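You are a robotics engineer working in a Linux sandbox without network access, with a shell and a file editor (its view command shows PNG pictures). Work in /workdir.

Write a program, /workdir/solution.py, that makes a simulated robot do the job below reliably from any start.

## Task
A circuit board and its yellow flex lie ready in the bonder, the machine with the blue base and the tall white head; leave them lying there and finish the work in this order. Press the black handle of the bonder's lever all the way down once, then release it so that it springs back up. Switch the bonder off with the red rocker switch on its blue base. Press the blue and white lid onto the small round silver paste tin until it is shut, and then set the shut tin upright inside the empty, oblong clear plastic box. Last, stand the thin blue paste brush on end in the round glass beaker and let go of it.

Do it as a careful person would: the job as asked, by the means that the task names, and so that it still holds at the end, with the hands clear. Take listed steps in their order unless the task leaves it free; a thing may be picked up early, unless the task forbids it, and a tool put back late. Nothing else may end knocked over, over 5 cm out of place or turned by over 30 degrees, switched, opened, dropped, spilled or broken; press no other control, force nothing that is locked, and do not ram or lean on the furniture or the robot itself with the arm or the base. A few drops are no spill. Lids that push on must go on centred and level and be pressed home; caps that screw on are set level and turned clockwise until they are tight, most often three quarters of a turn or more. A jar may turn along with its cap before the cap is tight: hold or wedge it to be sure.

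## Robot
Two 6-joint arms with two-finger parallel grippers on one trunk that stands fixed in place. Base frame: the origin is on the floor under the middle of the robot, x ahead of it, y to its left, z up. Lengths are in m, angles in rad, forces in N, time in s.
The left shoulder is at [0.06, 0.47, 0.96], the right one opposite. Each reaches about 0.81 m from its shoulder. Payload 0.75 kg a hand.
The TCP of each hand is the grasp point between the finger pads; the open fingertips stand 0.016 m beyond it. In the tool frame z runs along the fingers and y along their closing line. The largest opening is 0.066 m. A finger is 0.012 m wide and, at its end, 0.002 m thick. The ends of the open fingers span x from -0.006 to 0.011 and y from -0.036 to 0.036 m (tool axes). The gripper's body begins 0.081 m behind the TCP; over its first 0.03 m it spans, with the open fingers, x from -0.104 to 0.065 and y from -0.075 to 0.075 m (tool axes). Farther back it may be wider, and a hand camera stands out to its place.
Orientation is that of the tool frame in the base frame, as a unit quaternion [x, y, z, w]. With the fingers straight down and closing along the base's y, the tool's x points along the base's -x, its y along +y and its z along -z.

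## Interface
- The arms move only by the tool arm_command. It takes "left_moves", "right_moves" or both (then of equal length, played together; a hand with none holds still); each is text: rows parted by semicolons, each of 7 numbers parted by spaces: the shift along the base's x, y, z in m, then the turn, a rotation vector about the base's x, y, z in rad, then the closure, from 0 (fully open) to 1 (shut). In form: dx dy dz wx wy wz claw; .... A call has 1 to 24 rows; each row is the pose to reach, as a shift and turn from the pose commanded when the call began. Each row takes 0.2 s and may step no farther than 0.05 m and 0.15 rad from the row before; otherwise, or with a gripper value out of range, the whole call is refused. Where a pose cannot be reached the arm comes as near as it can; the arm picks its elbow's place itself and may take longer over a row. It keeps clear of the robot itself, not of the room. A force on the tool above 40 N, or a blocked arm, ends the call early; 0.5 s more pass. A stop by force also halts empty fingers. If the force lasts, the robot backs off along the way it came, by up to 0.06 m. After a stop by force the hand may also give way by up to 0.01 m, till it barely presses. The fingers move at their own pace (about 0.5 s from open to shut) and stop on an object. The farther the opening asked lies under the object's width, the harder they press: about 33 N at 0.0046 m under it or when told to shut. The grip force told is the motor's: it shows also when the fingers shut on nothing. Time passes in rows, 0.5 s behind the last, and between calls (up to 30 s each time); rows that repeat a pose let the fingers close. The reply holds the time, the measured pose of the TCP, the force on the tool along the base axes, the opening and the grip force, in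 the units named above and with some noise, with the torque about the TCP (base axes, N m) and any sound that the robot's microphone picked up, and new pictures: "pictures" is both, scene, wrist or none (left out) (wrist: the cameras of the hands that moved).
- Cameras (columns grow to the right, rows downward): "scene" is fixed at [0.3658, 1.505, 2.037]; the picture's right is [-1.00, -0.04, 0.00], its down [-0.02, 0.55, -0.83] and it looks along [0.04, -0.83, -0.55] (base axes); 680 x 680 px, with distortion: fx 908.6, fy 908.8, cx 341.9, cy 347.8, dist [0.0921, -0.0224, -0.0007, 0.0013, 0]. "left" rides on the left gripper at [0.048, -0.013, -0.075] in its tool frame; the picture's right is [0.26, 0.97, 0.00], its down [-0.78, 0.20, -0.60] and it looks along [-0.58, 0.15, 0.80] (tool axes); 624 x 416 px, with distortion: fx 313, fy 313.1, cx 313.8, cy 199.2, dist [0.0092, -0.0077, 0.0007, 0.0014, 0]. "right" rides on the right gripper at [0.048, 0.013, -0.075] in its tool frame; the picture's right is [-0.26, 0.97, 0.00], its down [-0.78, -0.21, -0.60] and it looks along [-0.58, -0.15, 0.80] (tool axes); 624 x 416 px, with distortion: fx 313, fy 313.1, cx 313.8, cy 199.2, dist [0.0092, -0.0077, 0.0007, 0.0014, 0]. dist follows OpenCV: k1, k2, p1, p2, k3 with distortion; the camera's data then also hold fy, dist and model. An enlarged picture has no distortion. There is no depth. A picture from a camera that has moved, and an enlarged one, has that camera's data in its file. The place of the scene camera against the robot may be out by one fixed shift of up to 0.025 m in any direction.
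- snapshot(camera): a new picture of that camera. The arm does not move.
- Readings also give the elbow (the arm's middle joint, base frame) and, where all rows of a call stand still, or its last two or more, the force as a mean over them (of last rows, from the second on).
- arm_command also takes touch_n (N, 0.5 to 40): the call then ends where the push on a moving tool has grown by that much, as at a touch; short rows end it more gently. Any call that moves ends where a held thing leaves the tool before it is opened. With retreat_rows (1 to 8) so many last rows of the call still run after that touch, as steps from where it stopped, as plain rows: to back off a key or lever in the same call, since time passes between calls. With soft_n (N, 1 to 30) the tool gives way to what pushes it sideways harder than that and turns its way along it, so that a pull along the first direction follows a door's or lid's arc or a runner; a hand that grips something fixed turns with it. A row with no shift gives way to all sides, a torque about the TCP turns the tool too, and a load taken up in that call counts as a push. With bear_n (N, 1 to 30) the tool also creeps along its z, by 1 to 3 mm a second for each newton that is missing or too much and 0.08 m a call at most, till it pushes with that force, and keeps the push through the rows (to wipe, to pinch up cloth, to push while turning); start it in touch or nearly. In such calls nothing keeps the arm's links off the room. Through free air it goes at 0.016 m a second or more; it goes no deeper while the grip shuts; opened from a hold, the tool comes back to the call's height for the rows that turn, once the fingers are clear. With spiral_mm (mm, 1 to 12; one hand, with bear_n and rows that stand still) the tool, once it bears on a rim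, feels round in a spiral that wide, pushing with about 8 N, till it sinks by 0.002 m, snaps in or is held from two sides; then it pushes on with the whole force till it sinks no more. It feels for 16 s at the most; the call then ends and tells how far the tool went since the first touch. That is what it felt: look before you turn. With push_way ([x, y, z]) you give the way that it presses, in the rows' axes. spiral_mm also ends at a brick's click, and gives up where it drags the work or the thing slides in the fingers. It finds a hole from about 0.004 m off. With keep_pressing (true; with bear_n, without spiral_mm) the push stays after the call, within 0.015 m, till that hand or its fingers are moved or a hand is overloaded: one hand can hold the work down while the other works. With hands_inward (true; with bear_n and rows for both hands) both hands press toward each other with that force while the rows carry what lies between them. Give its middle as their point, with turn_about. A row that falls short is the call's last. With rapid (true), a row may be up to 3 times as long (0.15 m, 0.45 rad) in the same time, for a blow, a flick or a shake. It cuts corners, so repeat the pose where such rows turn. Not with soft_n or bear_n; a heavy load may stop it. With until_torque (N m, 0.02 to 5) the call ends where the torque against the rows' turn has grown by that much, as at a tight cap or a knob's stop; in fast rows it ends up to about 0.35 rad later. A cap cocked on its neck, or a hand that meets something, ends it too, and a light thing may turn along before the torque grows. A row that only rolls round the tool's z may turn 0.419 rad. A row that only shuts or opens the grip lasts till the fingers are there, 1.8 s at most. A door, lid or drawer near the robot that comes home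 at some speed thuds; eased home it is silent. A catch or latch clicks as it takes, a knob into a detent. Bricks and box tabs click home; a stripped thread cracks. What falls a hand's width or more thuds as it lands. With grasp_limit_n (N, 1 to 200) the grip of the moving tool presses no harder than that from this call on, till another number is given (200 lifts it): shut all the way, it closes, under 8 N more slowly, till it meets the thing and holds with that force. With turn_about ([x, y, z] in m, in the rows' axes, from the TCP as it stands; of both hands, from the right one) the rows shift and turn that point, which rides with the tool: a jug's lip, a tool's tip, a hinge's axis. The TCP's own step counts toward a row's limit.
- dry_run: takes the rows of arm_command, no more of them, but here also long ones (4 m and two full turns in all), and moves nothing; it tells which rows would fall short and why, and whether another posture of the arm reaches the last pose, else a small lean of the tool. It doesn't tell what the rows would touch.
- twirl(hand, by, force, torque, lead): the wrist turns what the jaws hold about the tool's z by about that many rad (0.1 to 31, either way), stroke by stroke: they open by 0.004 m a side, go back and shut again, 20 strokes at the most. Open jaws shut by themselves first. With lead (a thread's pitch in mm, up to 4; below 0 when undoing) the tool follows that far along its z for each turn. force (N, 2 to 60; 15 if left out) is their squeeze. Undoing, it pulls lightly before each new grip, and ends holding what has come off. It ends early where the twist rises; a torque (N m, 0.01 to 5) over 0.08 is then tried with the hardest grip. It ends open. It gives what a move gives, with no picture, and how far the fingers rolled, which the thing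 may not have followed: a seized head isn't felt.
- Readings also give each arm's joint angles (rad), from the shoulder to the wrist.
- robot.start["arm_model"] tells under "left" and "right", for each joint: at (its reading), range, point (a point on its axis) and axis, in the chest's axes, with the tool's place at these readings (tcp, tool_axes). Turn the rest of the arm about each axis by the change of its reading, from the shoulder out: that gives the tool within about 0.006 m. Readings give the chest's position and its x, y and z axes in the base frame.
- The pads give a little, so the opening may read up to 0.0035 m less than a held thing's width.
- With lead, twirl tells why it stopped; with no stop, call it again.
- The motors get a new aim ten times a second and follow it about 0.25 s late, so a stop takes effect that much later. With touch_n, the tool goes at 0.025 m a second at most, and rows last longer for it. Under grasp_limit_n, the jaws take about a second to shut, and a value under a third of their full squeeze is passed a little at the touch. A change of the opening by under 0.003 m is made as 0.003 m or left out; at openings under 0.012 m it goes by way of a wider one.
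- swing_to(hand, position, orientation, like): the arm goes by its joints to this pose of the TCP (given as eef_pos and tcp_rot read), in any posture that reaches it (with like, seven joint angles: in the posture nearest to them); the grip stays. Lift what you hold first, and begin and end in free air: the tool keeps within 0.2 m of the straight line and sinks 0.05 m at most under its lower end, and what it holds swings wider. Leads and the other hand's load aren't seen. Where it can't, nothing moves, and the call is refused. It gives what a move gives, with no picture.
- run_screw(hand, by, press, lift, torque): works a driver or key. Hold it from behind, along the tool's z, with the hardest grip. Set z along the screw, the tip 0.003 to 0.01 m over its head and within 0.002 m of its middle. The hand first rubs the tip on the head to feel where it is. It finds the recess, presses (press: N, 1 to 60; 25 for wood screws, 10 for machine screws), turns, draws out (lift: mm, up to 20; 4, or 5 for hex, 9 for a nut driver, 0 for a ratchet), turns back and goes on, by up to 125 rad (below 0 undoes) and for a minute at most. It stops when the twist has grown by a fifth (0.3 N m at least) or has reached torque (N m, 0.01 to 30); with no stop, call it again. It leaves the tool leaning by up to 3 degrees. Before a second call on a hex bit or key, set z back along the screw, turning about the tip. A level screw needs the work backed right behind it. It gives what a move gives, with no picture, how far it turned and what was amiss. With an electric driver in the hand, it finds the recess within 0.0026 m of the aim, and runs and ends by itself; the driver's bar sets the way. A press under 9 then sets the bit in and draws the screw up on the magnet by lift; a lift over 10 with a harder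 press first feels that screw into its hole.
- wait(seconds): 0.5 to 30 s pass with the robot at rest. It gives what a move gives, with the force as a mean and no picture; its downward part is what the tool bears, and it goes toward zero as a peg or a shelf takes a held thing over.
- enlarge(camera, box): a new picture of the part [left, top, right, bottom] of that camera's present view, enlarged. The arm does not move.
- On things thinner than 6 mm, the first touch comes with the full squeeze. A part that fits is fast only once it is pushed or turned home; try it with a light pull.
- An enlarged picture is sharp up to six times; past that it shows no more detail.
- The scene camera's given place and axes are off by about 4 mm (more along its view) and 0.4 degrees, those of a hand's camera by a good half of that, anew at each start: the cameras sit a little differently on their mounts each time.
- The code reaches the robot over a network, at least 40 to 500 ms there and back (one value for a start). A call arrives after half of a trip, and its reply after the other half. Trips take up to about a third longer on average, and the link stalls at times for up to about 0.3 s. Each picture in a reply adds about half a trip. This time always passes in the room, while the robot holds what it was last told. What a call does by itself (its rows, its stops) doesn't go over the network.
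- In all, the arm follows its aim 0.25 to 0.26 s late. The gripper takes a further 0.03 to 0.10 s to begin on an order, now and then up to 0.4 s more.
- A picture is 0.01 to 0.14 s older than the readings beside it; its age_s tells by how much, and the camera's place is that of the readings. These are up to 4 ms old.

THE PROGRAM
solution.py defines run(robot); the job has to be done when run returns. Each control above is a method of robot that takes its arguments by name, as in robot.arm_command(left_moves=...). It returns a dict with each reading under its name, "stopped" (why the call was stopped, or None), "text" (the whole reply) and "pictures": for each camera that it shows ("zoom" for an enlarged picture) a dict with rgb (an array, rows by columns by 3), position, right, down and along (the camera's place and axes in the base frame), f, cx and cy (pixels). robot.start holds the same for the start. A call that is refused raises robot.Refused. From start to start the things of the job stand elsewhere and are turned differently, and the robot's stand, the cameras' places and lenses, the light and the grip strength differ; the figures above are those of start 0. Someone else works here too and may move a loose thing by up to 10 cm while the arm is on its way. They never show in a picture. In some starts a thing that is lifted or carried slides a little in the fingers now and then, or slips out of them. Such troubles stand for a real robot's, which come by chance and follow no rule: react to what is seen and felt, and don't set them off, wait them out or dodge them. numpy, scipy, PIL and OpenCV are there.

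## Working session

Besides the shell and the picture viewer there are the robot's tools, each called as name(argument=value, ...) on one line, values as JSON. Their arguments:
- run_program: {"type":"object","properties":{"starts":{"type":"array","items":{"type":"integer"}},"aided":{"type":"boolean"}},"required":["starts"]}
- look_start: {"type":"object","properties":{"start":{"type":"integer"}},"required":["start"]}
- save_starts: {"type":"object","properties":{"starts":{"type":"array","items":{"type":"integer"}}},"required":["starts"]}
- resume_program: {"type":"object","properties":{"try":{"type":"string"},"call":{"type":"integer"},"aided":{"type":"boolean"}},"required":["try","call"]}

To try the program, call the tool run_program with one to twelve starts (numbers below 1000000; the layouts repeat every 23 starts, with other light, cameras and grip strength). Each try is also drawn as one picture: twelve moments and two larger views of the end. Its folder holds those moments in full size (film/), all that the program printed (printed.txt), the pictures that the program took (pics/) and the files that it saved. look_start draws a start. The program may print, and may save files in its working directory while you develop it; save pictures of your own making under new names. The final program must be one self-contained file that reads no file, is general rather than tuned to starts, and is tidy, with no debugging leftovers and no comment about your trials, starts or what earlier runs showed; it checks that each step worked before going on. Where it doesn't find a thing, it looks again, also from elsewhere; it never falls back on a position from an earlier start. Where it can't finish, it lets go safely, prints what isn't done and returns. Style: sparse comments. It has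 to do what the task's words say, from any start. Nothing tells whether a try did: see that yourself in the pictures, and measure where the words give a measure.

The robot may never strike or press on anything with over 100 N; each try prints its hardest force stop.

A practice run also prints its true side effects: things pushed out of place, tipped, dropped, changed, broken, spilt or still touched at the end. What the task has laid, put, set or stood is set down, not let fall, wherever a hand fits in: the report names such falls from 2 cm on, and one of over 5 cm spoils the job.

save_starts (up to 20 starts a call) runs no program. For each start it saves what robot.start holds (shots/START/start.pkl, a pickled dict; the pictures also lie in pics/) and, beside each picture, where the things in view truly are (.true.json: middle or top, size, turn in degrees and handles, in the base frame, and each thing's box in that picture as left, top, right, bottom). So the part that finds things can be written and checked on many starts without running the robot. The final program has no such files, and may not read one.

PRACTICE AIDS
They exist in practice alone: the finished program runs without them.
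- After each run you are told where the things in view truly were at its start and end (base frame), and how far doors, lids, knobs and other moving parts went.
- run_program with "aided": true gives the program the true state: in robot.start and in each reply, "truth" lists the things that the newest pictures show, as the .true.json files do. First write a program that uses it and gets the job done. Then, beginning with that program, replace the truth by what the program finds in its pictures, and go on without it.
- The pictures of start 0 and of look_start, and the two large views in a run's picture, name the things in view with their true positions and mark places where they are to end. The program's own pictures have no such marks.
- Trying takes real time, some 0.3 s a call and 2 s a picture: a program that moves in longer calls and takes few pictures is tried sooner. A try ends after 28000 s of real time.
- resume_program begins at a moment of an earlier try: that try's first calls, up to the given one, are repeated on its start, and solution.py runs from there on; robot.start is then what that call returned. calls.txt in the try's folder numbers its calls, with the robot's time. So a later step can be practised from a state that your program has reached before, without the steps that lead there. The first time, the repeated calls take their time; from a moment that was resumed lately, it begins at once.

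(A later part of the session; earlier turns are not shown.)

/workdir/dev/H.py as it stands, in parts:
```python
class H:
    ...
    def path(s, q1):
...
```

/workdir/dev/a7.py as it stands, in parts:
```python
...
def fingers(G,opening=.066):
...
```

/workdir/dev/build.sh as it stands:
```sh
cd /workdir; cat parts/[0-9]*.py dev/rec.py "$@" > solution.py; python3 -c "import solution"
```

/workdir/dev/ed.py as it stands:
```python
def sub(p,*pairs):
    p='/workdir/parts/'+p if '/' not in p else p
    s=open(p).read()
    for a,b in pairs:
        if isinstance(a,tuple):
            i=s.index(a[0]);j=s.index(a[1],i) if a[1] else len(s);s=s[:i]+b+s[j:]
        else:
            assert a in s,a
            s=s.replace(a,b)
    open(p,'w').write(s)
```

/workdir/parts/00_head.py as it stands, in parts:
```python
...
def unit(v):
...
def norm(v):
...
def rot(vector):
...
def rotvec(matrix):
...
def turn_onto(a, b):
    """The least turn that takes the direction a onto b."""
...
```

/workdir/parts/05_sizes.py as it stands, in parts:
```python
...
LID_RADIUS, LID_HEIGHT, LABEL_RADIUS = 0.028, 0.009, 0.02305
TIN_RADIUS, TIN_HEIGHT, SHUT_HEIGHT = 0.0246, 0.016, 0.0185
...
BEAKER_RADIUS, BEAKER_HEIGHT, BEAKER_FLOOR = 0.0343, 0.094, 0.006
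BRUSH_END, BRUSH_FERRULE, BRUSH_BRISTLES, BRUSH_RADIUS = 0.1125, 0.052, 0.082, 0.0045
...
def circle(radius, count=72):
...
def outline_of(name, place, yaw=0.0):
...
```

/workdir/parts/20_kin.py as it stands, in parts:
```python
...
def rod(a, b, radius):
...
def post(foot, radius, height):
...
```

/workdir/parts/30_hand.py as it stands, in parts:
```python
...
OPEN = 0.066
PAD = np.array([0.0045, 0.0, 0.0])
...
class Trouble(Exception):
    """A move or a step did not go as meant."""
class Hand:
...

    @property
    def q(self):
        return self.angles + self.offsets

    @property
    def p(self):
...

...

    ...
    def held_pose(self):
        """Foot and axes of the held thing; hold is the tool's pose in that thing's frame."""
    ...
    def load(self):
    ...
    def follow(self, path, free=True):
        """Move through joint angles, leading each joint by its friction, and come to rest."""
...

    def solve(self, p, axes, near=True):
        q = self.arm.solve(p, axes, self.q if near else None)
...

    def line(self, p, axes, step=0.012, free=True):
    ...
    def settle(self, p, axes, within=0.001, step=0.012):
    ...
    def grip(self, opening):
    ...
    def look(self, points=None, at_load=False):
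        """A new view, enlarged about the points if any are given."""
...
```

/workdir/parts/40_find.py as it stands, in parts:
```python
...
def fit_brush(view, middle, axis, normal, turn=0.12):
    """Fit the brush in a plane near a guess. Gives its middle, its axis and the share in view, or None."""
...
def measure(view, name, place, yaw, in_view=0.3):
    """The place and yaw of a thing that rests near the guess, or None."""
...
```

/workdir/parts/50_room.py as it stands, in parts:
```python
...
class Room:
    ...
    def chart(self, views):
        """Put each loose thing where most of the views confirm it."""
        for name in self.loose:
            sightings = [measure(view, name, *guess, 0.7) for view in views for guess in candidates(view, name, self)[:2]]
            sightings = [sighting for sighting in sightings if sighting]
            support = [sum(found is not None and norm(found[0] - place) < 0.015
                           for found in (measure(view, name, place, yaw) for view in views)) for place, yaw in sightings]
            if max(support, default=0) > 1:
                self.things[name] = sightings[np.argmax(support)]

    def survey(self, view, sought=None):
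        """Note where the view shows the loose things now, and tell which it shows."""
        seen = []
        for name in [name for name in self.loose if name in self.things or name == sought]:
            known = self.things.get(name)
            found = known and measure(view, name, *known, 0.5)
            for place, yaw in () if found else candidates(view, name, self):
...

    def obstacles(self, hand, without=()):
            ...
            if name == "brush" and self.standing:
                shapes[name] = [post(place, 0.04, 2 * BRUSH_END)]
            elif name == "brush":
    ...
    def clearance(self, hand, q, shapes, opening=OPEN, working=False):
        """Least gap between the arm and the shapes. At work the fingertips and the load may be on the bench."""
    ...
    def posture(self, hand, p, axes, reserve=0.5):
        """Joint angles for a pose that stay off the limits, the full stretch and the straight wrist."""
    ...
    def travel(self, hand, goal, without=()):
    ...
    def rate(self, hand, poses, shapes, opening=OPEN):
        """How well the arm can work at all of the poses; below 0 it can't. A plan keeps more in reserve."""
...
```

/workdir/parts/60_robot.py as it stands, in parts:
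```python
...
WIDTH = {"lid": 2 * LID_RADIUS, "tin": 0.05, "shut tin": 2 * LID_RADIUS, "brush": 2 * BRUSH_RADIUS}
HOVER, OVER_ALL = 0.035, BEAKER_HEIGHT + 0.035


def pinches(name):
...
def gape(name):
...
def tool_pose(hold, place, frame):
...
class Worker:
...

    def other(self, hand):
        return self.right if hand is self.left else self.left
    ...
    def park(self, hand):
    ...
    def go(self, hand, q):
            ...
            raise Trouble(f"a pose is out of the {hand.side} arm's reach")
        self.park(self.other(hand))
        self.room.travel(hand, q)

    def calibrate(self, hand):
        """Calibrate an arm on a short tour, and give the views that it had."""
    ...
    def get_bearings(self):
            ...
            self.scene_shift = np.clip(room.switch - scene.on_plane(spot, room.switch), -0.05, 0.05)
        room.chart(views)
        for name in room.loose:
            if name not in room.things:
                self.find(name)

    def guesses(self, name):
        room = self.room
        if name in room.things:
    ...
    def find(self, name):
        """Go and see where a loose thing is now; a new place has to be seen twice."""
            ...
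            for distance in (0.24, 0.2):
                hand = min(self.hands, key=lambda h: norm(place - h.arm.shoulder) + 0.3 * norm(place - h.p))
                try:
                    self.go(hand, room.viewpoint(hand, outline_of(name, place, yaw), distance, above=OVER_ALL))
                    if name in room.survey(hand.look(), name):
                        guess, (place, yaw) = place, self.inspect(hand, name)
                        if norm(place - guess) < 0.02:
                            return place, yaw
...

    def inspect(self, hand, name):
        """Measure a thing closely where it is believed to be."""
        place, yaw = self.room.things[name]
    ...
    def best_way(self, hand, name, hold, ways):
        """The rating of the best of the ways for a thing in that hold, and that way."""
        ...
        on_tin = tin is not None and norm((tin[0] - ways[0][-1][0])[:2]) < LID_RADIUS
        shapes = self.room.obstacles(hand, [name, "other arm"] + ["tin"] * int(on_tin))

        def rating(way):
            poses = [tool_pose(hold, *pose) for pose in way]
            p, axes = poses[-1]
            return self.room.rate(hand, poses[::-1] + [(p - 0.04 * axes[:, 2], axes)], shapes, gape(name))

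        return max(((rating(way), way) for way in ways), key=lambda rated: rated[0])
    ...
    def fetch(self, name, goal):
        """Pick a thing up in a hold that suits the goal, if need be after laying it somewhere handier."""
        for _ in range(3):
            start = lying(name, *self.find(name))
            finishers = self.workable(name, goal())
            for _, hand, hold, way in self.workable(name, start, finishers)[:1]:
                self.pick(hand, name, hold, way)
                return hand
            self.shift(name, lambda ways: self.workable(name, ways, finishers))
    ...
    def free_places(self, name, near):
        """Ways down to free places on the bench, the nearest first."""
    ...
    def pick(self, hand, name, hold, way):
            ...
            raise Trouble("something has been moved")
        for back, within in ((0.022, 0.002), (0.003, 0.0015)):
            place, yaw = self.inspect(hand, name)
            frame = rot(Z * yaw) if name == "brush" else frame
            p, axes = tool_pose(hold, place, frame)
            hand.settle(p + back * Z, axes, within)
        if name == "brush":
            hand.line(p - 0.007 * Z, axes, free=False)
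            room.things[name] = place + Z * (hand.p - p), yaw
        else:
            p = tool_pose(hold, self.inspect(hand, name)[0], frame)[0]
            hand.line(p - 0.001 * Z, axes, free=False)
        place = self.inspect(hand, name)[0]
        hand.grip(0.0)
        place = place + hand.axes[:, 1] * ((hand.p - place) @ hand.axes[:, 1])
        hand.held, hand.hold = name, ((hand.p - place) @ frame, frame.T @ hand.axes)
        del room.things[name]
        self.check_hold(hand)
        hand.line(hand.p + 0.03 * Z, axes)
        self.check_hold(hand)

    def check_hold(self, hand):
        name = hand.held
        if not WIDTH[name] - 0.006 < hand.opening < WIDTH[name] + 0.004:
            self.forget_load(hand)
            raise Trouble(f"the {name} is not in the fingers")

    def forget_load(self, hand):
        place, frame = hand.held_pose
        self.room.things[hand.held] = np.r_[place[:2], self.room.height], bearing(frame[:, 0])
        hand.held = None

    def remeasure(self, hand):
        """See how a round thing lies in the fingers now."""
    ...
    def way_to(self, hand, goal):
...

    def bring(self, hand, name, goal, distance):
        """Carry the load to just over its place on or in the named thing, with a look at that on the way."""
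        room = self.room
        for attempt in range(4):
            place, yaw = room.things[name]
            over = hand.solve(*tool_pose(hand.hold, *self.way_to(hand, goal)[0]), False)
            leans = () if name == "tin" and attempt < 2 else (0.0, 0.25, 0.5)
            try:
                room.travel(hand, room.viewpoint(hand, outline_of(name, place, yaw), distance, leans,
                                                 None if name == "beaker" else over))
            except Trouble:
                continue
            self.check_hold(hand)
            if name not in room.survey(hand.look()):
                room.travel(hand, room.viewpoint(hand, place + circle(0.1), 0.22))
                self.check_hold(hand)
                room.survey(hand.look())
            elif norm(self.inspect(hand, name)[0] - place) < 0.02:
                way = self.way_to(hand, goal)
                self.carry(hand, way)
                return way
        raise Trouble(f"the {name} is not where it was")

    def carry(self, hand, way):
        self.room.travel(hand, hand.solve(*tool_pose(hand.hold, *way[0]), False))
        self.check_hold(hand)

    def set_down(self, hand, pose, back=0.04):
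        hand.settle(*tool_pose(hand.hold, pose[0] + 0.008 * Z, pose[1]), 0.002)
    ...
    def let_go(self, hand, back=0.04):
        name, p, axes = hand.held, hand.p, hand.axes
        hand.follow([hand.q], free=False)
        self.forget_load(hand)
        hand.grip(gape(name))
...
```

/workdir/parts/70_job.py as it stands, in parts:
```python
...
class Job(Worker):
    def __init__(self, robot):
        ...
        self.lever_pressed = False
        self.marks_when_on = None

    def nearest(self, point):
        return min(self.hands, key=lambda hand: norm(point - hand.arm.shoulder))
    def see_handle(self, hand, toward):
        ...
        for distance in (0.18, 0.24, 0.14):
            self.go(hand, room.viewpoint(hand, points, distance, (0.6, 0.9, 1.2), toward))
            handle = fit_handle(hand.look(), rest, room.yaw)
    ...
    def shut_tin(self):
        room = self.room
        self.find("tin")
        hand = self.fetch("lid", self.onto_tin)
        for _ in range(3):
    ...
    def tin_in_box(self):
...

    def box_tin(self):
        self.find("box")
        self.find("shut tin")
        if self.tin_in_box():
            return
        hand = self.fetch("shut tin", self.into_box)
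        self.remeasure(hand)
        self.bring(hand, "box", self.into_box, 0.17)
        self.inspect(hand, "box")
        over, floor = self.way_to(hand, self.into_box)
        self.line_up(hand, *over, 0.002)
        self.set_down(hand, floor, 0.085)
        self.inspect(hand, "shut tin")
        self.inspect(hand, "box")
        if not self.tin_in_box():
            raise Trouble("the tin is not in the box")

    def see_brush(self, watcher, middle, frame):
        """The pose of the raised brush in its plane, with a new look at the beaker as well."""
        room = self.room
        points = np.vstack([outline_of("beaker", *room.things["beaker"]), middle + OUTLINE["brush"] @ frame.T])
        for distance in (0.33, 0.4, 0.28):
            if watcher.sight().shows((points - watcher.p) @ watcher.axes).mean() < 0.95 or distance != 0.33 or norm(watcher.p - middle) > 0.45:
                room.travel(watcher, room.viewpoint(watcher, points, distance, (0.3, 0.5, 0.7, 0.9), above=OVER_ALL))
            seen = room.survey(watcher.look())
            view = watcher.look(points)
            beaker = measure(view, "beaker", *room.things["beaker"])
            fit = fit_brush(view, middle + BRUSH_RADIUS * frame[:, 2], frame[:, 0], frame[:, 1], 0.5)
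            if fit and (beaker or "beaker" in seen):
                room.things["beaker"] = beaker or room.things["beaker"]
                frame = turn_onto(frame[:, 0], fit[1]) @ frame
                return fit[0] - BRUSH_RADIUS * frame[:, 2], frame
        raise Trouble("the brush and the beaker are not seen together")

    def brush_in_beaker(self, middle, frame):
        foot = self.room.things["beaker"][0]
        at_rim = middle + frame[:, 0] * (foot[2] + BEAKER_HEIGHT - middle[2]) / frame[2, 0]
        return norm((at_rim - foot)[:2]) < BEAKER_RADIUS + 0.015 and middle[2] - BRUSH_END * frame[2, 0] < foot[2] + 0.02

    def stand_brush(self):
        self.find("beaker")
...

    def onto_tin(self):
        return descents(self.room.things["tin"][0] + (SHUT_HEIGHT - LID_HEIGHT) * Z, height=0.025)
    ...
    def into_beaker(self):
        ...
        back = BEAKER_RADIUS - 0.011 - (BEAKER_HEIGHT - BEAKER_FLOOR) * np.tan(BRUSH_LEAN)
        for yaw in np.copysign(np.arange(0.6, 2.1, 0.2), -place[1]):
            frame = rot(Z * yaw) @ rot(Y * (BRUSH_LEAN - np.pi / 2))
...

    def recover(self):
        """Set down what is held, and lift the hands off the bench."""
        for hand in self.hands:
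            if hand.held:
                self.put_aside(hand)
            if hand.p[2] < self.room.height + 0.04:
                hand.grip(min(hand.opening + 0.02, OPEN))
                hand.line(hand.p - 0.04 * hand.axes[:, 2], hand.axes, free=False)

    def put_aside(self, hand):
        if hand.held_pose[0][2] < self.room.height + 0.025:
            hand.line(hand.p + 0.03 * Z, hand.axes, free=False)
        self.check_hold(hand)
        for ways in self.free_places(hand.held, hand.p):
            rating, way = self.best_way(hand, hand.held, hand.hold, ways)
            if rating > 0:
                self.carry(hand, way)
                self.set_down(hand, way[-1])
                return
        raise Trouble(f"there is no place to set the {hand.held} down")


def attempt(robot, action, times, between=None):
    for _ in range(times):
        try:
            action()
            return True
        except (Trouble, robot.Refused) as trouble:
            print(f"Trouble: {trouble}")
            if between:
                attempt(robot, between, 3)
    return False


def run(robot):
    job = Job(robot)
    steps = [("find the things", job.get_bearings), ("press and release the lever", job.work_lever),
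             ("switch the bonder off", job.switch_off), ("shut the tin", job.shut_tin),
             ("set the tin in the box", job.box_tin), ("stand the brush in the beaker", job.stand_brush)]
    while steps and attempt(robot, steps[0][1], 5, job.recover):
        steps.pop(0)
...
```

```bash
cd /workdir && cat > /tmp/e2.py <<'E'
import sys; sys.path.insert(0,'dev')
from ed import sub
sub('60_robot.py',
('''        room.chart(views)
        for name in room.loose:
            if name not in room.things:
                self.find(name)
''','''        room.chart(views)

    def find_missing(self):
        for name in self.room.loose:
            if name not in (*self.room.things, self.left.held, self.right.held):
                self.find(name)
'''),
('''                hand = min(self.hands, key=lambda h: norm(place - h.arm.shoulder) + 0.3 * norm(place - h.p))
''','''                hand = min(self.hands, key=lambda h: norm(place - h.arm.shoulder) + 0.3 * norm(place - h.p))
'''),
('''    def inspect(self, hand, name):
''','''    def inspect(self, hand, name, in_view=0.3):
'''),
('name, place, yaw)\n        if found is None:','name, place, yaw, in_view)\n        if found is None:'),
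('''        """Pick a thing up in a hold that suits the goal, if need be after laying it somewhere handier."""
        for _ in range(3):
''','''        """Pick a thing up in a hold that suits the goal, if need be after laying it somewhere handier."""
        self.find_missing()
        for hand in self.hands:
            if hand.held == name:
                return hand
        for _ in range(3):
'''),
('''            self.inspect(hand, name)
        shapes = room.obstacles(hand, (name, "tin"))''','''            self.inspect(hand, name, 0.2)
        shapes = room.obstacles(hand, (name, "tin"))'''),
(('''        for back, within in ((0.022''','''    def check_hold'''),
'''        for back, within in ((0.022, 0.002), (0.003, 0.0015)):
            place, yaw = self.inspect(hand, name, 0.2)
            frame = rot(Z * yaw) if name == "brush" else frame
            p, axes = tool_pose(hold, place, frame)
            hand.settle(p + back * Z, axes, within)
        if name == "brush":
            hand.line(p - 0.007 * Z, axes, free=False)
            hand.relax()
            room.things[name] = place + Z * (hand.p - p), yaw
        else:
            p = tool_pose(hold, self.inspect(hand, name)[0], frame)[0]
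            hand.line(p - 0.001 * Z, axes, free=False)
        place = self.inspect(hand, name, 0.2)[0]
        hand.grip(0.0)
        place = place + hand.axes[:, 1] * ((hand.p - place) @ hand.axes[:, 1])
        hand.held, hand.hold = name, ((hand.p - place) @ frame, frame.T @ hand.axes)
        del room.things[name]
        self.lift(hand, LIFT[name])

    def lift(self, hand, height):
        """Raise the load straight up by that much, or as far as there is room."""
        self.check_hold(hand)
        p, axes, shapes = hand.p, hand.axes, self.room.obstacles(hand)
        for rise in np.linspace(height, 0.03, 5):
            q = self.room.posture(hand, p + rise * Z, axes)
            if q is not None and self.room.clearance(hand, q, shapes, round(hand.opening, 2)) > 0.015:
                break
        hand.line(p + rise * Z, axes)
        self.check_hold(hand)

'''),
('''HOVER, OVER_ALL = 0.035, BEAKER_HEIGHT + 0.035
''','''HOVER, OVER_ALL = 0.035, BEAKER_HEIGHT + 0.035
LIFT = {"lid": 0.03, "tin": 0.03, "shut tin": 0.07, "brush": OVER_ALL}
'''),
(('    def bring(self','    def set_down'),
'''    def bring(self, hand, name, goal, distance):
        """Carry the load to just over its place on or in the named thing, with a look at that on the way."""
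        room = self.room
        for leans in ((), (), (0.0, 0.25, 0.5), (0.0, 0.25, 0.5)):
            place, yaw = room.things[name]
            over = hand.solve(*tool_pose(hand.hold, *self.way_to(hand, goal)[0]), False)
            try:
                viewpoint = room.viewpoint(hand, outline_of(name, place, yaw), distance, leans, over)
            except Trouble:
                continue
            self.go(hand, viewpoint)
            if name not in room.survey(hand.look()):
                self.go(hand, room.viewpoint(hand, place + circle(0.1), 0.22))
                room.survey(hand.look())
            elif norm(self.inspect(hand, name)[0] - place) < 0.02:
                way = self.way_to(hand, goal)
                self.carry(hand, way)
                return way
        del room.things[name]
        raise Trouble(f"the {name} is not where it was")

    def carry(self, hand, way):
        self.go(hand, hand.solve(*tool_pose(hand.hold, *way[0]), False))

'''),
('''        self.park(self.other(hand))
        self.room.travel(hand, q)
''','''        self.park(self.other(hand))
        self.room.travel(hand, q)
        self.check_hold(hand)
'''),
('''        if not WIDTH[name] - 0.006 < hand.opening''','''        if name and not WIDTH[name] - 0.006 < hand.opening'''),
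('''            return self.room.rate(hand, poses[::-1] + [(p - 0.04 * axes[:, 2], axes)], shapes, gape(name))
''','''            value = self.room.rate(hand, poses[::-1] + [(p - 0.04 * axes[:, 2], axes)], shapes, gape(name))
            return value + 0.3 * (value > 0 and bool(hand.held) and norm(rotvec(axes @ present.T)) < 0.09)
'''),
('''["tin"] * int(on_tin))
''','''["tin"] * int(on_tin))
        present = hand.axes
'''),
('''        hand.follow([hand.q], free=False)
        self.forget_load''','''        hand.relax()
        self.forget_load'''),
)
sub('30_hand.py',('''    def solve(self, p, axes, near=True):''','''    def relax(self):
        """Take the strain off whatever the hand bears on."""
        self.follow([self.q], free=False)

    def solve(self, p, axes, near=True):'''))
sub('70_job.py',
('(0.6, 0.9, 1.2), toward))','(0.6, 0.9, 1.2), toward, facing=()))'),
('''        self.find("tin")
        hand = self.fetch("lid"''','''        hand = self.fetch("lid"'''),
(('    def box_tin','    def onto_tin'),
'''    def box_tin(self):
        room = self.room
        if "lid" in room.loose:
            self.shut_tin()
        if self.tin_carried:
            self.find("box")
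            self.find("shut tin")
            if self.tin_in_box():
                return
        stood = room.things["shut tin"]
        self.tin_carried = True
        hand = self.fetch("shut tin", self.into_box)
        self.remeasure(hand)
        left_behind = measure(hand.look(), "tin", *stood, 0.25)
        if left_behind:
            room.things["tin"] = left_behind
            room.loose[:1] = "lid", "tin"
            hand.held, hand.hold = "lid", (hand.hold[0] - (SHUT_HEIGHT - LID_HEIGHT) * Z, hand.hold[1])
            raise Trouble("the lid has come off")
        self.bring(hand, "box", self.into_box, 0.17)
        self.inspect(hand, "box", 0.15)
        over, floor = self.way_to(hand, self.into_box)
        self.line_up(hand, *over, 0.002)
        self.set_down(hand, floor, 0.085)
        self.inspect(hand, "shut tin")
        self.inspect(hand, "box")
        if not self.tin_in_box():
            raise Trouble("the tin is not in the box")

    def side_views(self, watcher, frame):
        """Views across the brush's plane that show the beaker, from the present place first."""
        room = self.room
        for distance in (None, 0.38, 0.46, 0.3):
            foot = room.things["beaker"][0]
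            points = np.vstack([outline_of("beaker", foot), np.linspace(foot, foot + 0.29 * unit(Z + frame[:, 0]), 60)])
            if distance:
                room.travel(watcher, room.viewpoint(watcher, points, distance, (0.1, 0.3, 0.5, 0.7), None, OVER_ALL,
                                                    (0.4 * Z, 0.7 * frame[:, 1])))
            elif np.abs(watcher.angles - watcher.home).max() < 0.1:
                continue
            if "beaker" in room.survey(watcher.look()):
                view = watcher.look(np.vstack([points, outline_of("beaker", *room.things["beaker"])]))
                room.things["beaker"] = measure(view, "beaker", *room.things["beaker"]) or room.things["beaker"]
                yield view

    def watch_brush(self, hand):
        """See with the other hand's camera where the beaker is and how the brush lies in the fingers."""
        self.check_hold(hand)
        place, frame = hand.held_pose
        pinch = hand.p + hand.axes @ (PAD + 0.01 * Z)
        for view in self.side_views(self.other(hand), frame):
            fit = fit_brush(view, place + BRUSH_RADIUS * frame[:, 2], frame[:, 0], frame[:, 1], 0.5)
            if fit and norm(np.cross(fit[0] - pinch, fit[1])) < 0.025:
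                frame = turn_onto(frame[:, 0], fit[1]) @ frame
                hand.hold = (hand.p - fit[0]) @ frame + BRUSH_RADIUS * Z, frame.T @ hand.axes
                return
        raise Trouble("the brush and the beaker are not seen together")

    def brush_stands(self, view):
        """Whether the view shows the brush leaning on the beaker's rim from inside."""
        floor = self.room.things["beaker"][0] + BEAKER_FLOOR * Z
        for side in circle(1, 12):
            axis = unit(Z + 0.6 * side)
            middle = floor - (BEAKER_RADIUS - 0.008) * side + BRUSH_END * axis
            fit = fit_brush(view, middle, axis, unit(np.cross(axis, np.cross(axis, middle - view.position))))
            if fit and fit[2] > 0.6 and norm(fit[0] - middle) < 0.015:
                return True
        return False

    def stand_brush(self):
        room = self.room
        if self.brush_carried:
            foot = self.find("beaker")[0]
            room.things["brush"], room.standing = (foot, 0.0), True
            hand = self.nearest(foot)
            self.go(hand, room.viewpoint(hand, np.vstack([foot + circle(0.03), foot + 0.2 * Z + circle(0.09)]), 0.36,
                                         above=OVER_ALL, facing=(0.4 * Z,)))
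            room.standing = self.brush_stands(hand.look())
            if room.standing:
                return
            del room.things["brush"]
        hand = self.fetch("brush", self.into_beaker)
        self.carry(hand, self.way_to(hand, self.into_beaker))
        self.brush_carried = True
        for _ in range(4):
            self.watch_brush(hand)
            over, bottom = self.way_to(hand, self.into_beaker)
            if norm(hand.held_pose[0] - over[0]) > 0.03 or norm(rotvec(hand.held_pose[1] @ over[1].T)) > 0.25:
                self.carry(hand, [over])
                continue
            hand.settle(*tool_pose(hand.hold, *over), 0.003)
            hand.line(*tool_pose(hand.hold, *bottom), 0.008, free=False)
            self.watch_brush(hand)
            place, frame = hand.held_pose
            end = place + frame @ [-BRUSH_END, 0, BRUSH_RADIUS] - room.things["beaker"][0]
            if norm(end[:2]) < BEAKER_RADIUS and end[2] < BEAKER_FLOOR + 0.02:
                hand.line(hand.p - max(end[2] - BEAKER_FLOOR, 0.001) * Z, hand.axes, free=False)
                self.let_go(hand, 0.06)
                room.things["brush"], room.standing = room.things["beaker"], True
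                if any(map(self.brush_stands, self.side_views(self.other(hand), frame))):
                    return
                raise Trouble("the brush did not stay in the beaker")
            hand.line(*tool_pose(hand.hold, *over))
        raise Trouble("the brush does not go into the beaker")

'''),
('''        self.marks_when_on = None
''','''        self.marks_when_on = None
        self.tin_carried = self.brush_carried = False
'''),
('np.arange(0.6, 2.1, 0.2)','np.arange(0.4, 1.5, 0.2)'),
(('    def recover',None),
'''    def recover(self):
        """Set down what is held, and lift the hands off the bench."""
        for hand in self.hands if self.room.switch is not None else ():
            self.check_hold(hand)
            if hand.held:
                self.put_aside(hand)
            if hand.p[2] < self.room.height + 0.04:
                hand.grip(min(hand.opening + 0.02, OPEN))
                hand.line(hand.p - 0.04 * hand.axes[:, 2], hand.axes, free=False)

    def put_aside(self, hand):
        lowest = (hand.p + hand.load[:, :3] @ hand.axes.T)[:, 2].min()
        if self.room.clearance(hand, hand.q, self.room.obstacles(hand), round(hand.opening, 2)) < 0.01:
            self.lift(hand, max(self.room.height + LIFT[hand.held] - lowest, 0.03))
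        for ways in self.free_places(hand.held, hand.p):
            rating, way = self.best_way(hand, hand.held, hand.hold, ways)
            if rating > 0:
                self.carry(hand, way)
                self.set_down(hand, way[-1])
                return
        raise Trouble(f"there is no place to set the {hand.held} down")


def attempt(robot, action, times, between=None):
    for _ in range(times):
        try:
            action()
            return True
        except (Trouble, robot.Refused) as trouble:
            print(f"Trouble: {trouble}")
            if between:
                attempt(robot, between, 3)
    return False


def run(robot):
    job = Job(robot)
    steps = [("find the bonder", job.get_bearings), ("press and release the lever", job.work_lever),
             ("switch the bonder off", job.switch_off), ("shut the tin", job.shut_tin),
             ("set the tin in the box", job.box_tin), ("stand the brush in the beaker", job.stand_brush)]
    while steps and attempt(robot, steps[0][1], 5, job.recover):
        steps.pop(0)
    for hand in job.hands if job.room.switch is not None else ():
        attempt(robot, functools.partial(job.park, hand), 2)
    print("Not done: " + "; ".join(label for label, _ in steps) if steps else "All steps are done.")
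'''))
sub('50_room.py',
('''                shapes[name] = [post(place, 0.04, 2 * BRUSH_END)]''',
 '''                shapes[name] = [rod(place + 0.04 * Z, place + 0.2 * Z + side, 0.015) for side in circle(0.085, 10)]'''),
('''        for name in [name for name in self.loose if name in self.things or name == sought]:
            known = self.things.get(name)
''','''        for name in self.loose:
            known = self.things.get(name)
            if not (known or name == sought) or name == "brush" and self.standing:
                continue
'''))
E
python3 /tmp/e2.py && sh dev/build.sh dev/trace.py && (timeout 550 python3 dev/t_plan.py 0 12 > /tmp/p0.txt & timeout 550 python3 dev/t_plan.py 12 23 > /tmp/p1.txt; wait); cat /tmp/p0.txt /tmp/p1.txt | cut -d'|' -f1,4
```

```text
 0 | brush 9 5 r 3.7 l0.00 e0.92 flipTrue y1.4 [1.31 1.21 1.1 ] 1s
 1 | brush 9 4 r 3.7 l0.00 e0.72 flipFalse y1.4 [ 1.38  1.13 -2.09] 1s
 2 | brush 9 3 r 3.0 l0.15 e1.44 flipFalse y1.4 [ 1.6   1.11 -2.18] 1s
 3 | brush 9 6 r 3.7 l0.15 e0.78 flipTrue y1.4 [1.28 0.94 1.21] 1s
 4 | brush 9 2 r 3.3 l0.15 e0.61 flipFalse y1.4 [ 1.58  1.19 -2.28] 1s
 5 | brush 9 4 r 3.7 l0.00 e1.07 flipTrue y1.4 [1.47 1.02 1.01] 0s
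 6 | brush 9 2 r 3.0 l0.30 e0.69 flipTrue y1.4 [1.07 0.73 1.55] 1s
 7 | brush 9 0 1s
 8 | brush 9 6 r 3.7 l0.00 e1.14 flipTrue y1.4 [1.43 1.08 1.  ] 1s
 9 | brush 9 2 r 3.3 l0.15 e0.72 flipFalse y1.4 [ 1.65  1.01 -2.14] 1s
10 | brush 9 5 r 3.7 l0.00 e0.98 flipTrue y0.4 [-1.69  0.69 -1.06] 1s
11 | brush 9 7 r 3.7 l0.15 e0.90 flipTrue y1.4 [1.21 1.03 1.24] 1s
12 | brush 9 0 1s
13 | brush 9 3 r 3.4 l0.00 e0.63 flipTrue y1.4 [1.39 1.13 1.01] 1s
14 | brush 9 3 r 3.4 l0.60 e0.71 flipTrue y1.4 [0.58 1.16 1.75] 1s
15 | brush 9 3 r 3.6 l0.45 e0.74 flipTrue y1.4 [0.8  1.01 1.6 ] 1s
16 | brush 9 9 r 3.7 l0.00 e1.29 flipTrue y1.4 [1.37 1.16 1.  ] 1s
17 | brush 9 4 r 3.5 l0.00 e0.68 flipTrue y1.4 [1.26 1.27 1.2 ] 1s
18 | brush 9 7 r 3.7 l0.15 e0.93 flipTrue y1.4 [1.33 0.83 1.23] 1s
19 | brush 9 2 r 3.2 l0.60 e0.63 flipTrue y1.4 [0.52 0.95 2.06] 1s
20 | brush 9 0 1s
21 | brush 9 1 r 2.9 l0.30 e0.70 flipFalse y1.4 [ 1.77  1.28 -2.47] 1s
22 | brush 9 4 r 3.5 l0.45 e0.74 flipTrue y1.4 [0.8  0.8  1.76] 1s
```

```bash
cd /workdir && cat > /tmp/e3.py <<'E'
import sys; sys.path.insert(0,'dev')
from ed import sub
sub('60_robot.py',
('''    def other(self, hand):''','''    @property
    def holder(self):
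        return next((hand for hand in self.hands if hand.held), None)

    def other(self, hand):'''),
('''        for hand in self.hands:
            if hand.held == name:
                return hand
''','''        if self.holder:
            return self.holder
'''))
sub('70_job.py',
('''        if self.tin_carried:
''','''        if self.tin_stood and not self.holder:
'''),
('''        stood = room.things["shut tin"]
        self.tin_carried = True
        hand = self.fetch("shut tin", self.into_box)
        self.remeasure(hand)
        left_behind = measure(hand.look(), "tin", *stood, 0.25)
''','''        self.tin_carried = True
        hand = self.fetch("shut tin", self.into_box)
        self.remeasure(hand)
        left_behind = measure(hand.look(), "tin", np.r_[hand.held_pose[0][:2], room.height], 0.0, 0.25)
'''),
('self.tin_stood','self.tin_carried'),
('''        if self.brush_carried:
''','''        if self.brush_carried and not self.holder:
'''))
E
python3 /tmp/e3.py && sh dev/build.sh dev/trace.py
```

```text
(no output)
```

run_program(starts=[0,2,7,10], aided=true)

```text
start 0: the program ran to its end; ended at 831 s after 473 calls; force stops 0; side effects: none; picture: runs/011_start0/film.png
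truly, at the start (base frame, m): bonder lever middle [0.588, 0.165, 1.205], turned to -0.0 degrees (shut 0.0, open 62.0); bonder heater switch middle [0.575, 0.44, 0.906], turned to 9.0 degrees (shut -9.0, open 9.0); bonding paste tin middle [0.482, 0.085, 0.858], turned -66.0 degrees; chip box top [0.474, 0.322, 0.854], turned 96.0 degrees; paste brush middle [0.422, -0.097, 0.855], turned 3.0 degrees; lab beaker middle [0.509, -0.308, 0.897], turned -35.0 degrees; heat tape roll middle [0.39, 0.61, 0.855], turned -90.0 degrees; lidded parts box middle [0.474, 0.322, 0.88], turned 96.0 degrees; test button middle [0.606, -0.425, 0.894], slid to -0.0 (shut 0.0, open 0.003); clear tape roll middle [0.39, 0.73, 0.856], turned -90.0 degrees; curled end of the flex middle [0.512, 0.651, 0.851], turned to 1.3 degrees (shut 0.0, open 80.0); middle of the flex middle [0.525, 0.65, 0.85], turned to 0.0 degrees (shut 0.0, open 80.0); driver flex middle [0.538, 0.649, 0.85], turned 175.0 degrees; bonder head middle [0.66, 0.25, 1.021], slid to 0.0 (shut 0.0, open 0.043)
truly, at the end (base frame, m): bonder lever middle [0.588, 0.165, 1.205], turned to -0.0 degrees (shut 0.0, open 62.0); bonder heater switch middle [0.575, 0.44, 0.906], turned to -9.0 degrees (shut -9.0, open 9.0); bonding paste tin middle [0.474, 0.321, 0.862], turned -44.0 degrees; chip box top [0.474, 0.322, 0.854], turned 96.0 degrees; paste brush middle [0.467, -0.248, 0.855], turned 62.0 degrees; lab beaker middle [0.509, -0.308, 0.897], turned -35.0 degrees; heat tape roll middle [0.39, 0.61, 0.855], turned -90.0 degrees; lidded parts box middle [0.474, 0.322, 0.88], turned 96.0 degrees; paste tin lid middle [0.474, 0.321, 0.869], turned -72.0 degrees; test button middle [0.606, -0.425, 0.894], slid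 to -0.0 (shut 0.0, open 0.003); bonder head middle [0.66, 0.25, 1.021], slid to 0.0 (shut 0.0, open 0.043)
truly, parts that move: bonder lever turns from 0 (shut) to 62 (open) degrees: -0 at the start, -0 to 62 on the way, -0 at the end; bonder heater switch turns from -9 (shut) to 9 (open) degrees: 9 at the start, -9 to 9 on the way, -9 at the end; test button slides from 0 (shut) to 3 (open) mm: -0 at the start, -0 to -0 on the way, -0 at the end; curled end of the flex turns from 0 (shut) to 80 (open) degrees: 1.3 at the start, 1.3 to 1.3 on the way, 1.3 at the end; middle of the flex turns from 0 (shut) to 80 (open) degrees: 0 at the start, 0 to 0 on the way, 0 at the end; bonder head slides from 0 (shut) to 43 (open) mm: 0 at the start, 0 to 43 on the way, 0 at the end; preheater dial turns from 0 (shut) to 270 (open) degrees: 0 at the start, 0 to 0 on the way, 0 at the end; tester lid turns from 0 (shut) to 100 (open) degrees: 100 at the start, 100 to 100 on the way, 100 at the end
Trouble: the tin is not where it was
Trouble: the box is not where it was
Trouble: the box is not where it was
Trouble: the brush and the beaker are not seen together
Trouble: the brush and the beaker are not seen together
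Trouble: the brush and the beaker are not seen together
Trouble: the brush and the beaker are not seen together
Trouble: the brush and the beaker are not seen together
Not done: stand the brush in the beaker

start 2: the program ran to its end; ended at 533 s after 314 calls; force stops 2, the hardest at 54 N; side effects: none; picture: runs/011_start2/film.png
truly, at the start (base frame, m): bonder lever middle [0.588, 0.165, 1.205], turned to -0.0 degrees (shut 0.0, open 62.0); bonder heater switch middle [0.575, 0.44, 0.906], turned to 9.0 degrees (shut -9.0, open 9.0); bonding paste tin middle [0.431, -0.01, 0.858], turned 9.0 degrees; chip box top [0.389, 0.168, 0.854], turned -110.0 degrees; paste brush middle [0.369, -0.156, 0.855], turned -94.0 degrees; lab beaker middle [0.479, -0.219, 0.897], turned -147.0 degrees; heat tape roll middle [0.39, 0.61, 0.855], turned -90.0 degrees; test button middle [0.606, -0.425, 0.894], slid to -0.0 (shut 0.0, open 0.003); clear tape roll middle [0.39, 0.73, 0.856], turned -90.0 degrees; curled end of the flex middle [0.512, 0.651, 0.851], turned to 1.3 degrees (shut 0.0, open 80.0); middle of the flex middle [0.525, 0.65, 0.85], turned to 0.0 degrees (shut 0.0, open 80.0); lidded parts box middle [0.389, 0.168, 0.88], turned -110.0 degrees; driver flex middle [0.538, 0.649, 0.85], turned 175.0 degrees; bonder head middle [0.66, 0.25, 1.021], slid to 0.0 (shut 0.0, open 0.043)
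truly, at the end (base frame, m): bonder lever middle [0.588, 0.165, 1.205], turned to -0.0 degrees (shut 0.0, open 62.0); bonder heater switch middle [0.575, 0.44, 0.906], turned to -9.0 degrees (shut -9.0, open 9.0); bonding paste tin middle [0.388, 0.166, 0.862], turned 67.0 degrees; chip box top [0.389, 0.168, 0.854], turned -110.0 degrees; paste brush middle [0.438, -0.087, 0.855], turned -117.0 degrees; lab beaker middle [0.479, -0.219, 0.897], turned -147.0 degrees; heat tape roll middle [0.39, 0.61, 0.855], turned -90.0 degrees; test button middle [0.606, -0.425, 0.894], slid to -0.0 (shut 0.0, open 0.003); lidded parts box middle [0.389, 0.168, 0.88], turned -110.0 degrees; paste tin lid middle [0.388, 0.166, 0.869], turned -30.0 degrees; bonder head middle [0.66, 0.25, 1.021], slid to 0.0 (shut 0.0, open 0.043)
truly, parts that move: bonder lever turns from 0 (shut) to 62 (open) degrees: -0 at the start, -0 to 62 on the way, -0 at the end; bonder heater switch turns from -9 (shut) to 9 (open) degrees: 9 at the start, -9 to 9 on the way, -9 at the end; test button slides from 0 (shut) to 3 (open) mm: -0 at the start, -0 to -0 on the way, -0 at the end; curled end of the flex turns from 0 (shut) to 80 (open) degrees: 1.3 at the start, 1.3 to 1.3 on the way, 1.3 at the end; middle of the flex turns from 0 (shut) to 80 (open) degrees: 0 at the start, 0 to 0 on the way, 0 at the end; bonder head slides from 0 (shut) to 43 (open) mm: 0 at the start, 0 to 43 on the way, 0 at the end; preheater dial turns from 0 (shut) to 270 (open) degrees: 0 at the start, 0 to 0 on the way, 0 at the end; tester lid turns from 0 (shut) to 100 (open) degrees: 100 at the start, 100 to 100 on the way, 100 at the end
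Trouble: right arm: stopped in row 3 (right hand): the force on the tool passed its limit at 54 N (the readings are from after the stop); the commanded pose is now the measured one
Trouble: right arm: stopped in row 3 (right hand): the force on the tool passed its limit at 47 N (the readings are from after the stop); the commanded pose is now the measured one
Trouble: the right arm is held back
Trouble: the right arm is held back
Trouble: the brush is not to be found
Trouble: the brush is not in the fingers
Not done: stand the brush in the beaker

start 7: the program ran to its end; ended at 740 s after 383 calls; force stops 0; side effects: none; picture: runs/011_start7/film.png
truly, at the start (base frame, m): bonder lever middle [0.588, 0.215, 1.205], turned to -0.0 degrees (shut 0.0, open 62.0); bonder heater switch middle [0.575, 0.49, 0.906], turned to 9.0 degrees (shut -9.0, open 9.0); bonding paste tin middle [0.495, 0.082, 0.858], turned 9.0 degrees; chip box top [0.411, 0.39, 0.854], turned -20.0 degrees; paste brush middle [0.372, 0.125, 0.855], turned 114.0 degrees; lab beaker middle [0.422, -0.182, 0.897], turned -137.0 degrees; lidded parts box middle [0.411, 0.39, 0.88], turned -20.0 degrees; heat tape roll middle [0.39, 0.66, 0.855], turned -90.0 degrees; test button middle [0.606, -0.375, 0.894], slid to -0.0 (shut 0.0, open 0.003); bonder head middle [0.66, 0.3, 1.021], slid to 0.0 (shut 0.0, open 0.043); hot bar middle [0.66, 0.3, 0.976], slid to -0.0 (shut 0.0, open 0.003); curled end of the flex middle [0.512, 0.701, 0.851], turned to 1.3 degrees (shut 0.0, open 80.0); clear tape roll middle [0.39, 0.78, 0.856], turned -90.0 degrees; preheater dial middle [0.561, -0.7, 0.884], turned to 0.0 degrees (shut 0.0, open 270.0); middle of the flex middle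 [0.525, 0.7, 0.85], turned to 0.0 degrees (shut 0.0, open 80.0); job card middle [0.4, -0.78, 0.85], turned -87.0 degrees
truly, at the end (base frame, m): bonder lever middle [0.588, 0.215, 1.205], turned to -0.0 degrees (shut 0.0, open 62.0); bonder heater switch middle [0.575, 0.49, 0.906], turned to -9.0 degrees (shut -9.0, open 9.0); bonding paste tin middle [0.412, 0.388, 0.862], turned 100.0 degrees; chip box top [0.411, 0.39, 0.854], turned -20.0 degrees; paste brush middle [0.481, -0.235, 0.855], turned -120.0 degrees; lab beaker middle [0.422, -0.182, 0.897], turned -137.0 degrees; lidded parts box middle [0.411, 0.39, 0.88], turned -20.0 degrees; paste tin lid middle [0.412, 0.388, 0.869], turned 46.0 degrees; heat tape roll middle [0.39, 0.66, 0.855], turned -90.0 degrees; test button middle [0.606, -0.375, 0.894], slid to -0.0 (shut 0.0, open 0.003); bonder head middle [0.66, 0.3, 1.021], slid to 0.0 (shut 0.0, open 0.043); hot bar middle [0.66, 0.3, 0.976], slid to -0.0 (shut 0.0, open 0.003); curled end of the flex middle [0.512, 0.701, 0.851], turned to 1.3 degrees (shut 0.0, open 80.0); clear tape roll middle [0.39, 0.78, 0.856], turned -90.0 degrees; middle of the flex middle [0.525, 0.7, 0.85], turned to 0.0 degrees (shut 0.0, open 80.0)
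truly, parts that move: bonder lever turns from 0 (shut) to 62 (open) degrees: -0 at the start, -0 to 62 on the way, -0 at the end; bonder heater switch turns from -9 (shut) to 9 (open) degrees: 9 at the start, -9 to 9 on the way, -9 at the end; test button slides from 0 (shut) to 3 (open) mm: -0 at the start, -0 to -0 on the way, -0 at the end; bonder head slides from 0 (shut) to 43 (open) mm: 0 at the start, 0 to 43 on the way, 0 at the end; hot bar slides from 0 (shut) to 3 (open) mm: -0 at the start, -0 to 0.9 on the way, -0 at the end; curled end of the flex turns from 0 (shut) to 80 (open) degrees: 1.3 at the start, 1.3 to 1.3 on the way, 1.3 at the end; preheater dial turns from 0 (shut) to 270 (open) degrees: 0 at the start, 0 to 0 on the way, 0 at the end; middle of the flex turns from 0 (shut) to 80 (open) degrees: 0 at the start, 0 to 0 on the way, 0 at the end
Trouble: the lid has shifted in the fingers
Trouble: the box is not where it was
Trouble: the brush and the beaker are not seen together
Trouble: the brush is not where it was
Trouble: the brush is not where it was
Trouble: the brush is not where it was
Trouble: the brush is not where it was
Not done: stand the brush in the beaker

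start 10: the program ran to its end; ended at 586 s after 349 calls; force stops 0; side effects: none; picture: runs/011_start10/film.png
truly, at the start (base frame, m): bonder lever middle [0.488, 0.265, 1.205], turned to -0.0 degrees (shut 0.0, open 62.0); bonder heater switch middle [0.475, 0.54, 0.906], turned to 9.0 degrees (shut -9.0, open 9.0); bonding paste tin middle [0.37, 0.168, 0.858], turned 84.0 degrees; chip box top [0.296, 0.407, 0.854], turned 80.0 degrees; paste brush middle [0.245, 0.035, 0.855], turned -75.0 degrees; lab beaker middle [0.359, -0.061, 0.897], turned -174.0 degrees; lidded parts box middle [0.296, 0.407, 0.88], turned 80.0 degrees; bonder head middle [0.56, 0.35, 1.021], slid to 0.0 (shut 0.0, open 0.043); hot bar middle [0.56, 0.35, 0.976], slid to -0.0 (shut 0.0, open 0.003); driver flex middle [0.542, 0.363, 0.913], turned -90.0 degrees; middle of the flex middle [0.542, 0.35, 0.913], turned to 0.0 degrees (shut 0.0, open 80.0); test button middle [0.506, -0.325, 0.894], slid to -0.0 (shut 0.0, open 0.003); preheater dial middle [0.461, -0.65, 0.884], turned to 0.0 degrees (shut 0.0, open 270.0); curled end of the flex middle [0.542, 0.337, 0.915], turned to 1.3 degrees (shut 0.0, open 80.0); bonder middle [0.583, 0.35, 1.03], turned -90.0 degrees; SB-3227 source board middle [0.568, 0.35, 0.913], turned -90.0 degrees
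truly, at the end (base frame, m): bonder lever middle [0.488, 0.265, 1.205], turned to -0.0 degrees (shut 0.0, open 62.0); bonder heater switch middle [0.475, 0.54, 0.906], turned to -9.0 degrees (shut -9.0, open 9.0); bonding paste tin middle [0.299, 0.405, 0.862], turned 83.0 degrees; chip box top [0.296, 0.407, 0.854], turned 80.0 degrees; paste brush middle [0.389, -0.058, 0.949], turned 8.0 degrees; lab beaker middle [0.359, -0.061, 0.897], turned -174.0 degrees; lidded parts box middle [0.296, 0.407, 0.88], turned 80.0 degrees; paste tin lid middle [0.299, 0.405, 0.869], turned -90.0 degrees; bonder head middle [0.56, 0.35, 1.021], slid to 0.0 (shut 0.0, open 0.043); hot bar middle [0.56, 0.35, 0.976], slid to -0.0 (shut 0.0, open 0.003); driver flex middle [0.542, 0.363, 0.913], turned -90.0 degrees; middle of the flex middle [0.542, 0.35, 0.913], turned to 0.0 degrees (shut 0.0, open 80.0); preheater dial middle [0.461, -0.65, 0.884], turned to 0.0 degrees (shut 0.0, open 270.0); test button middle [0.506, -0.325, 0.894], slid to -0.0 (shut 0.0, open 0.003); curled end of the flex middle [0.542, 0.337, 0.915], turned to 1.3 degrees (shut 0.0, open 80.0); bonder middle [0.583, 0.35, 1.03], turned -90.0 degrees
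truly, parts that move: bonder lever turns from 0 (shut) to 62 (open) degrees: -0 at the start, -0 to 62 on the way, -0 at the end; bonder heater switch turns from -9 (shut) to 9 (open) degrees: 9 at the start, -9 to 9 on the way, -9 at the end; bonder head slides from 0 (shut) to 43 (open) mm: 0 at the start, 0 to 43 on the way, 0 at the end; hot bar slides from 0 (shut) to 3 (open) mm: -0 at the start, -0 to 0.9 on the way, -0 at the end; middle of the flex turns from 0 (shut) to 80 (open) degrees: 0 at the start, 0 to 0 on the way, 0 at the end; test button slides from 0 (shut) to 3 (open) mm: -0 at the start, -0 to -0 on the way, -0 at the end; preheater dial turns from 0 (shut) to 270 (open) degrees: 0 at the start, 0 to 0 on the way, 0 at the end; curled end of the flex turns from 0 (shut) to 80 (open) degrees: 1.3 at the start, 1.3 to 1.3 on the way, 1.3 at the end
Trouble: the brush and the beaker are not seen together
Trouble: the brush and the beaker are not seen together
Trouble: the brush is not where it was
Trouble: the brush did not stay in the beaker
All steps are done.
```

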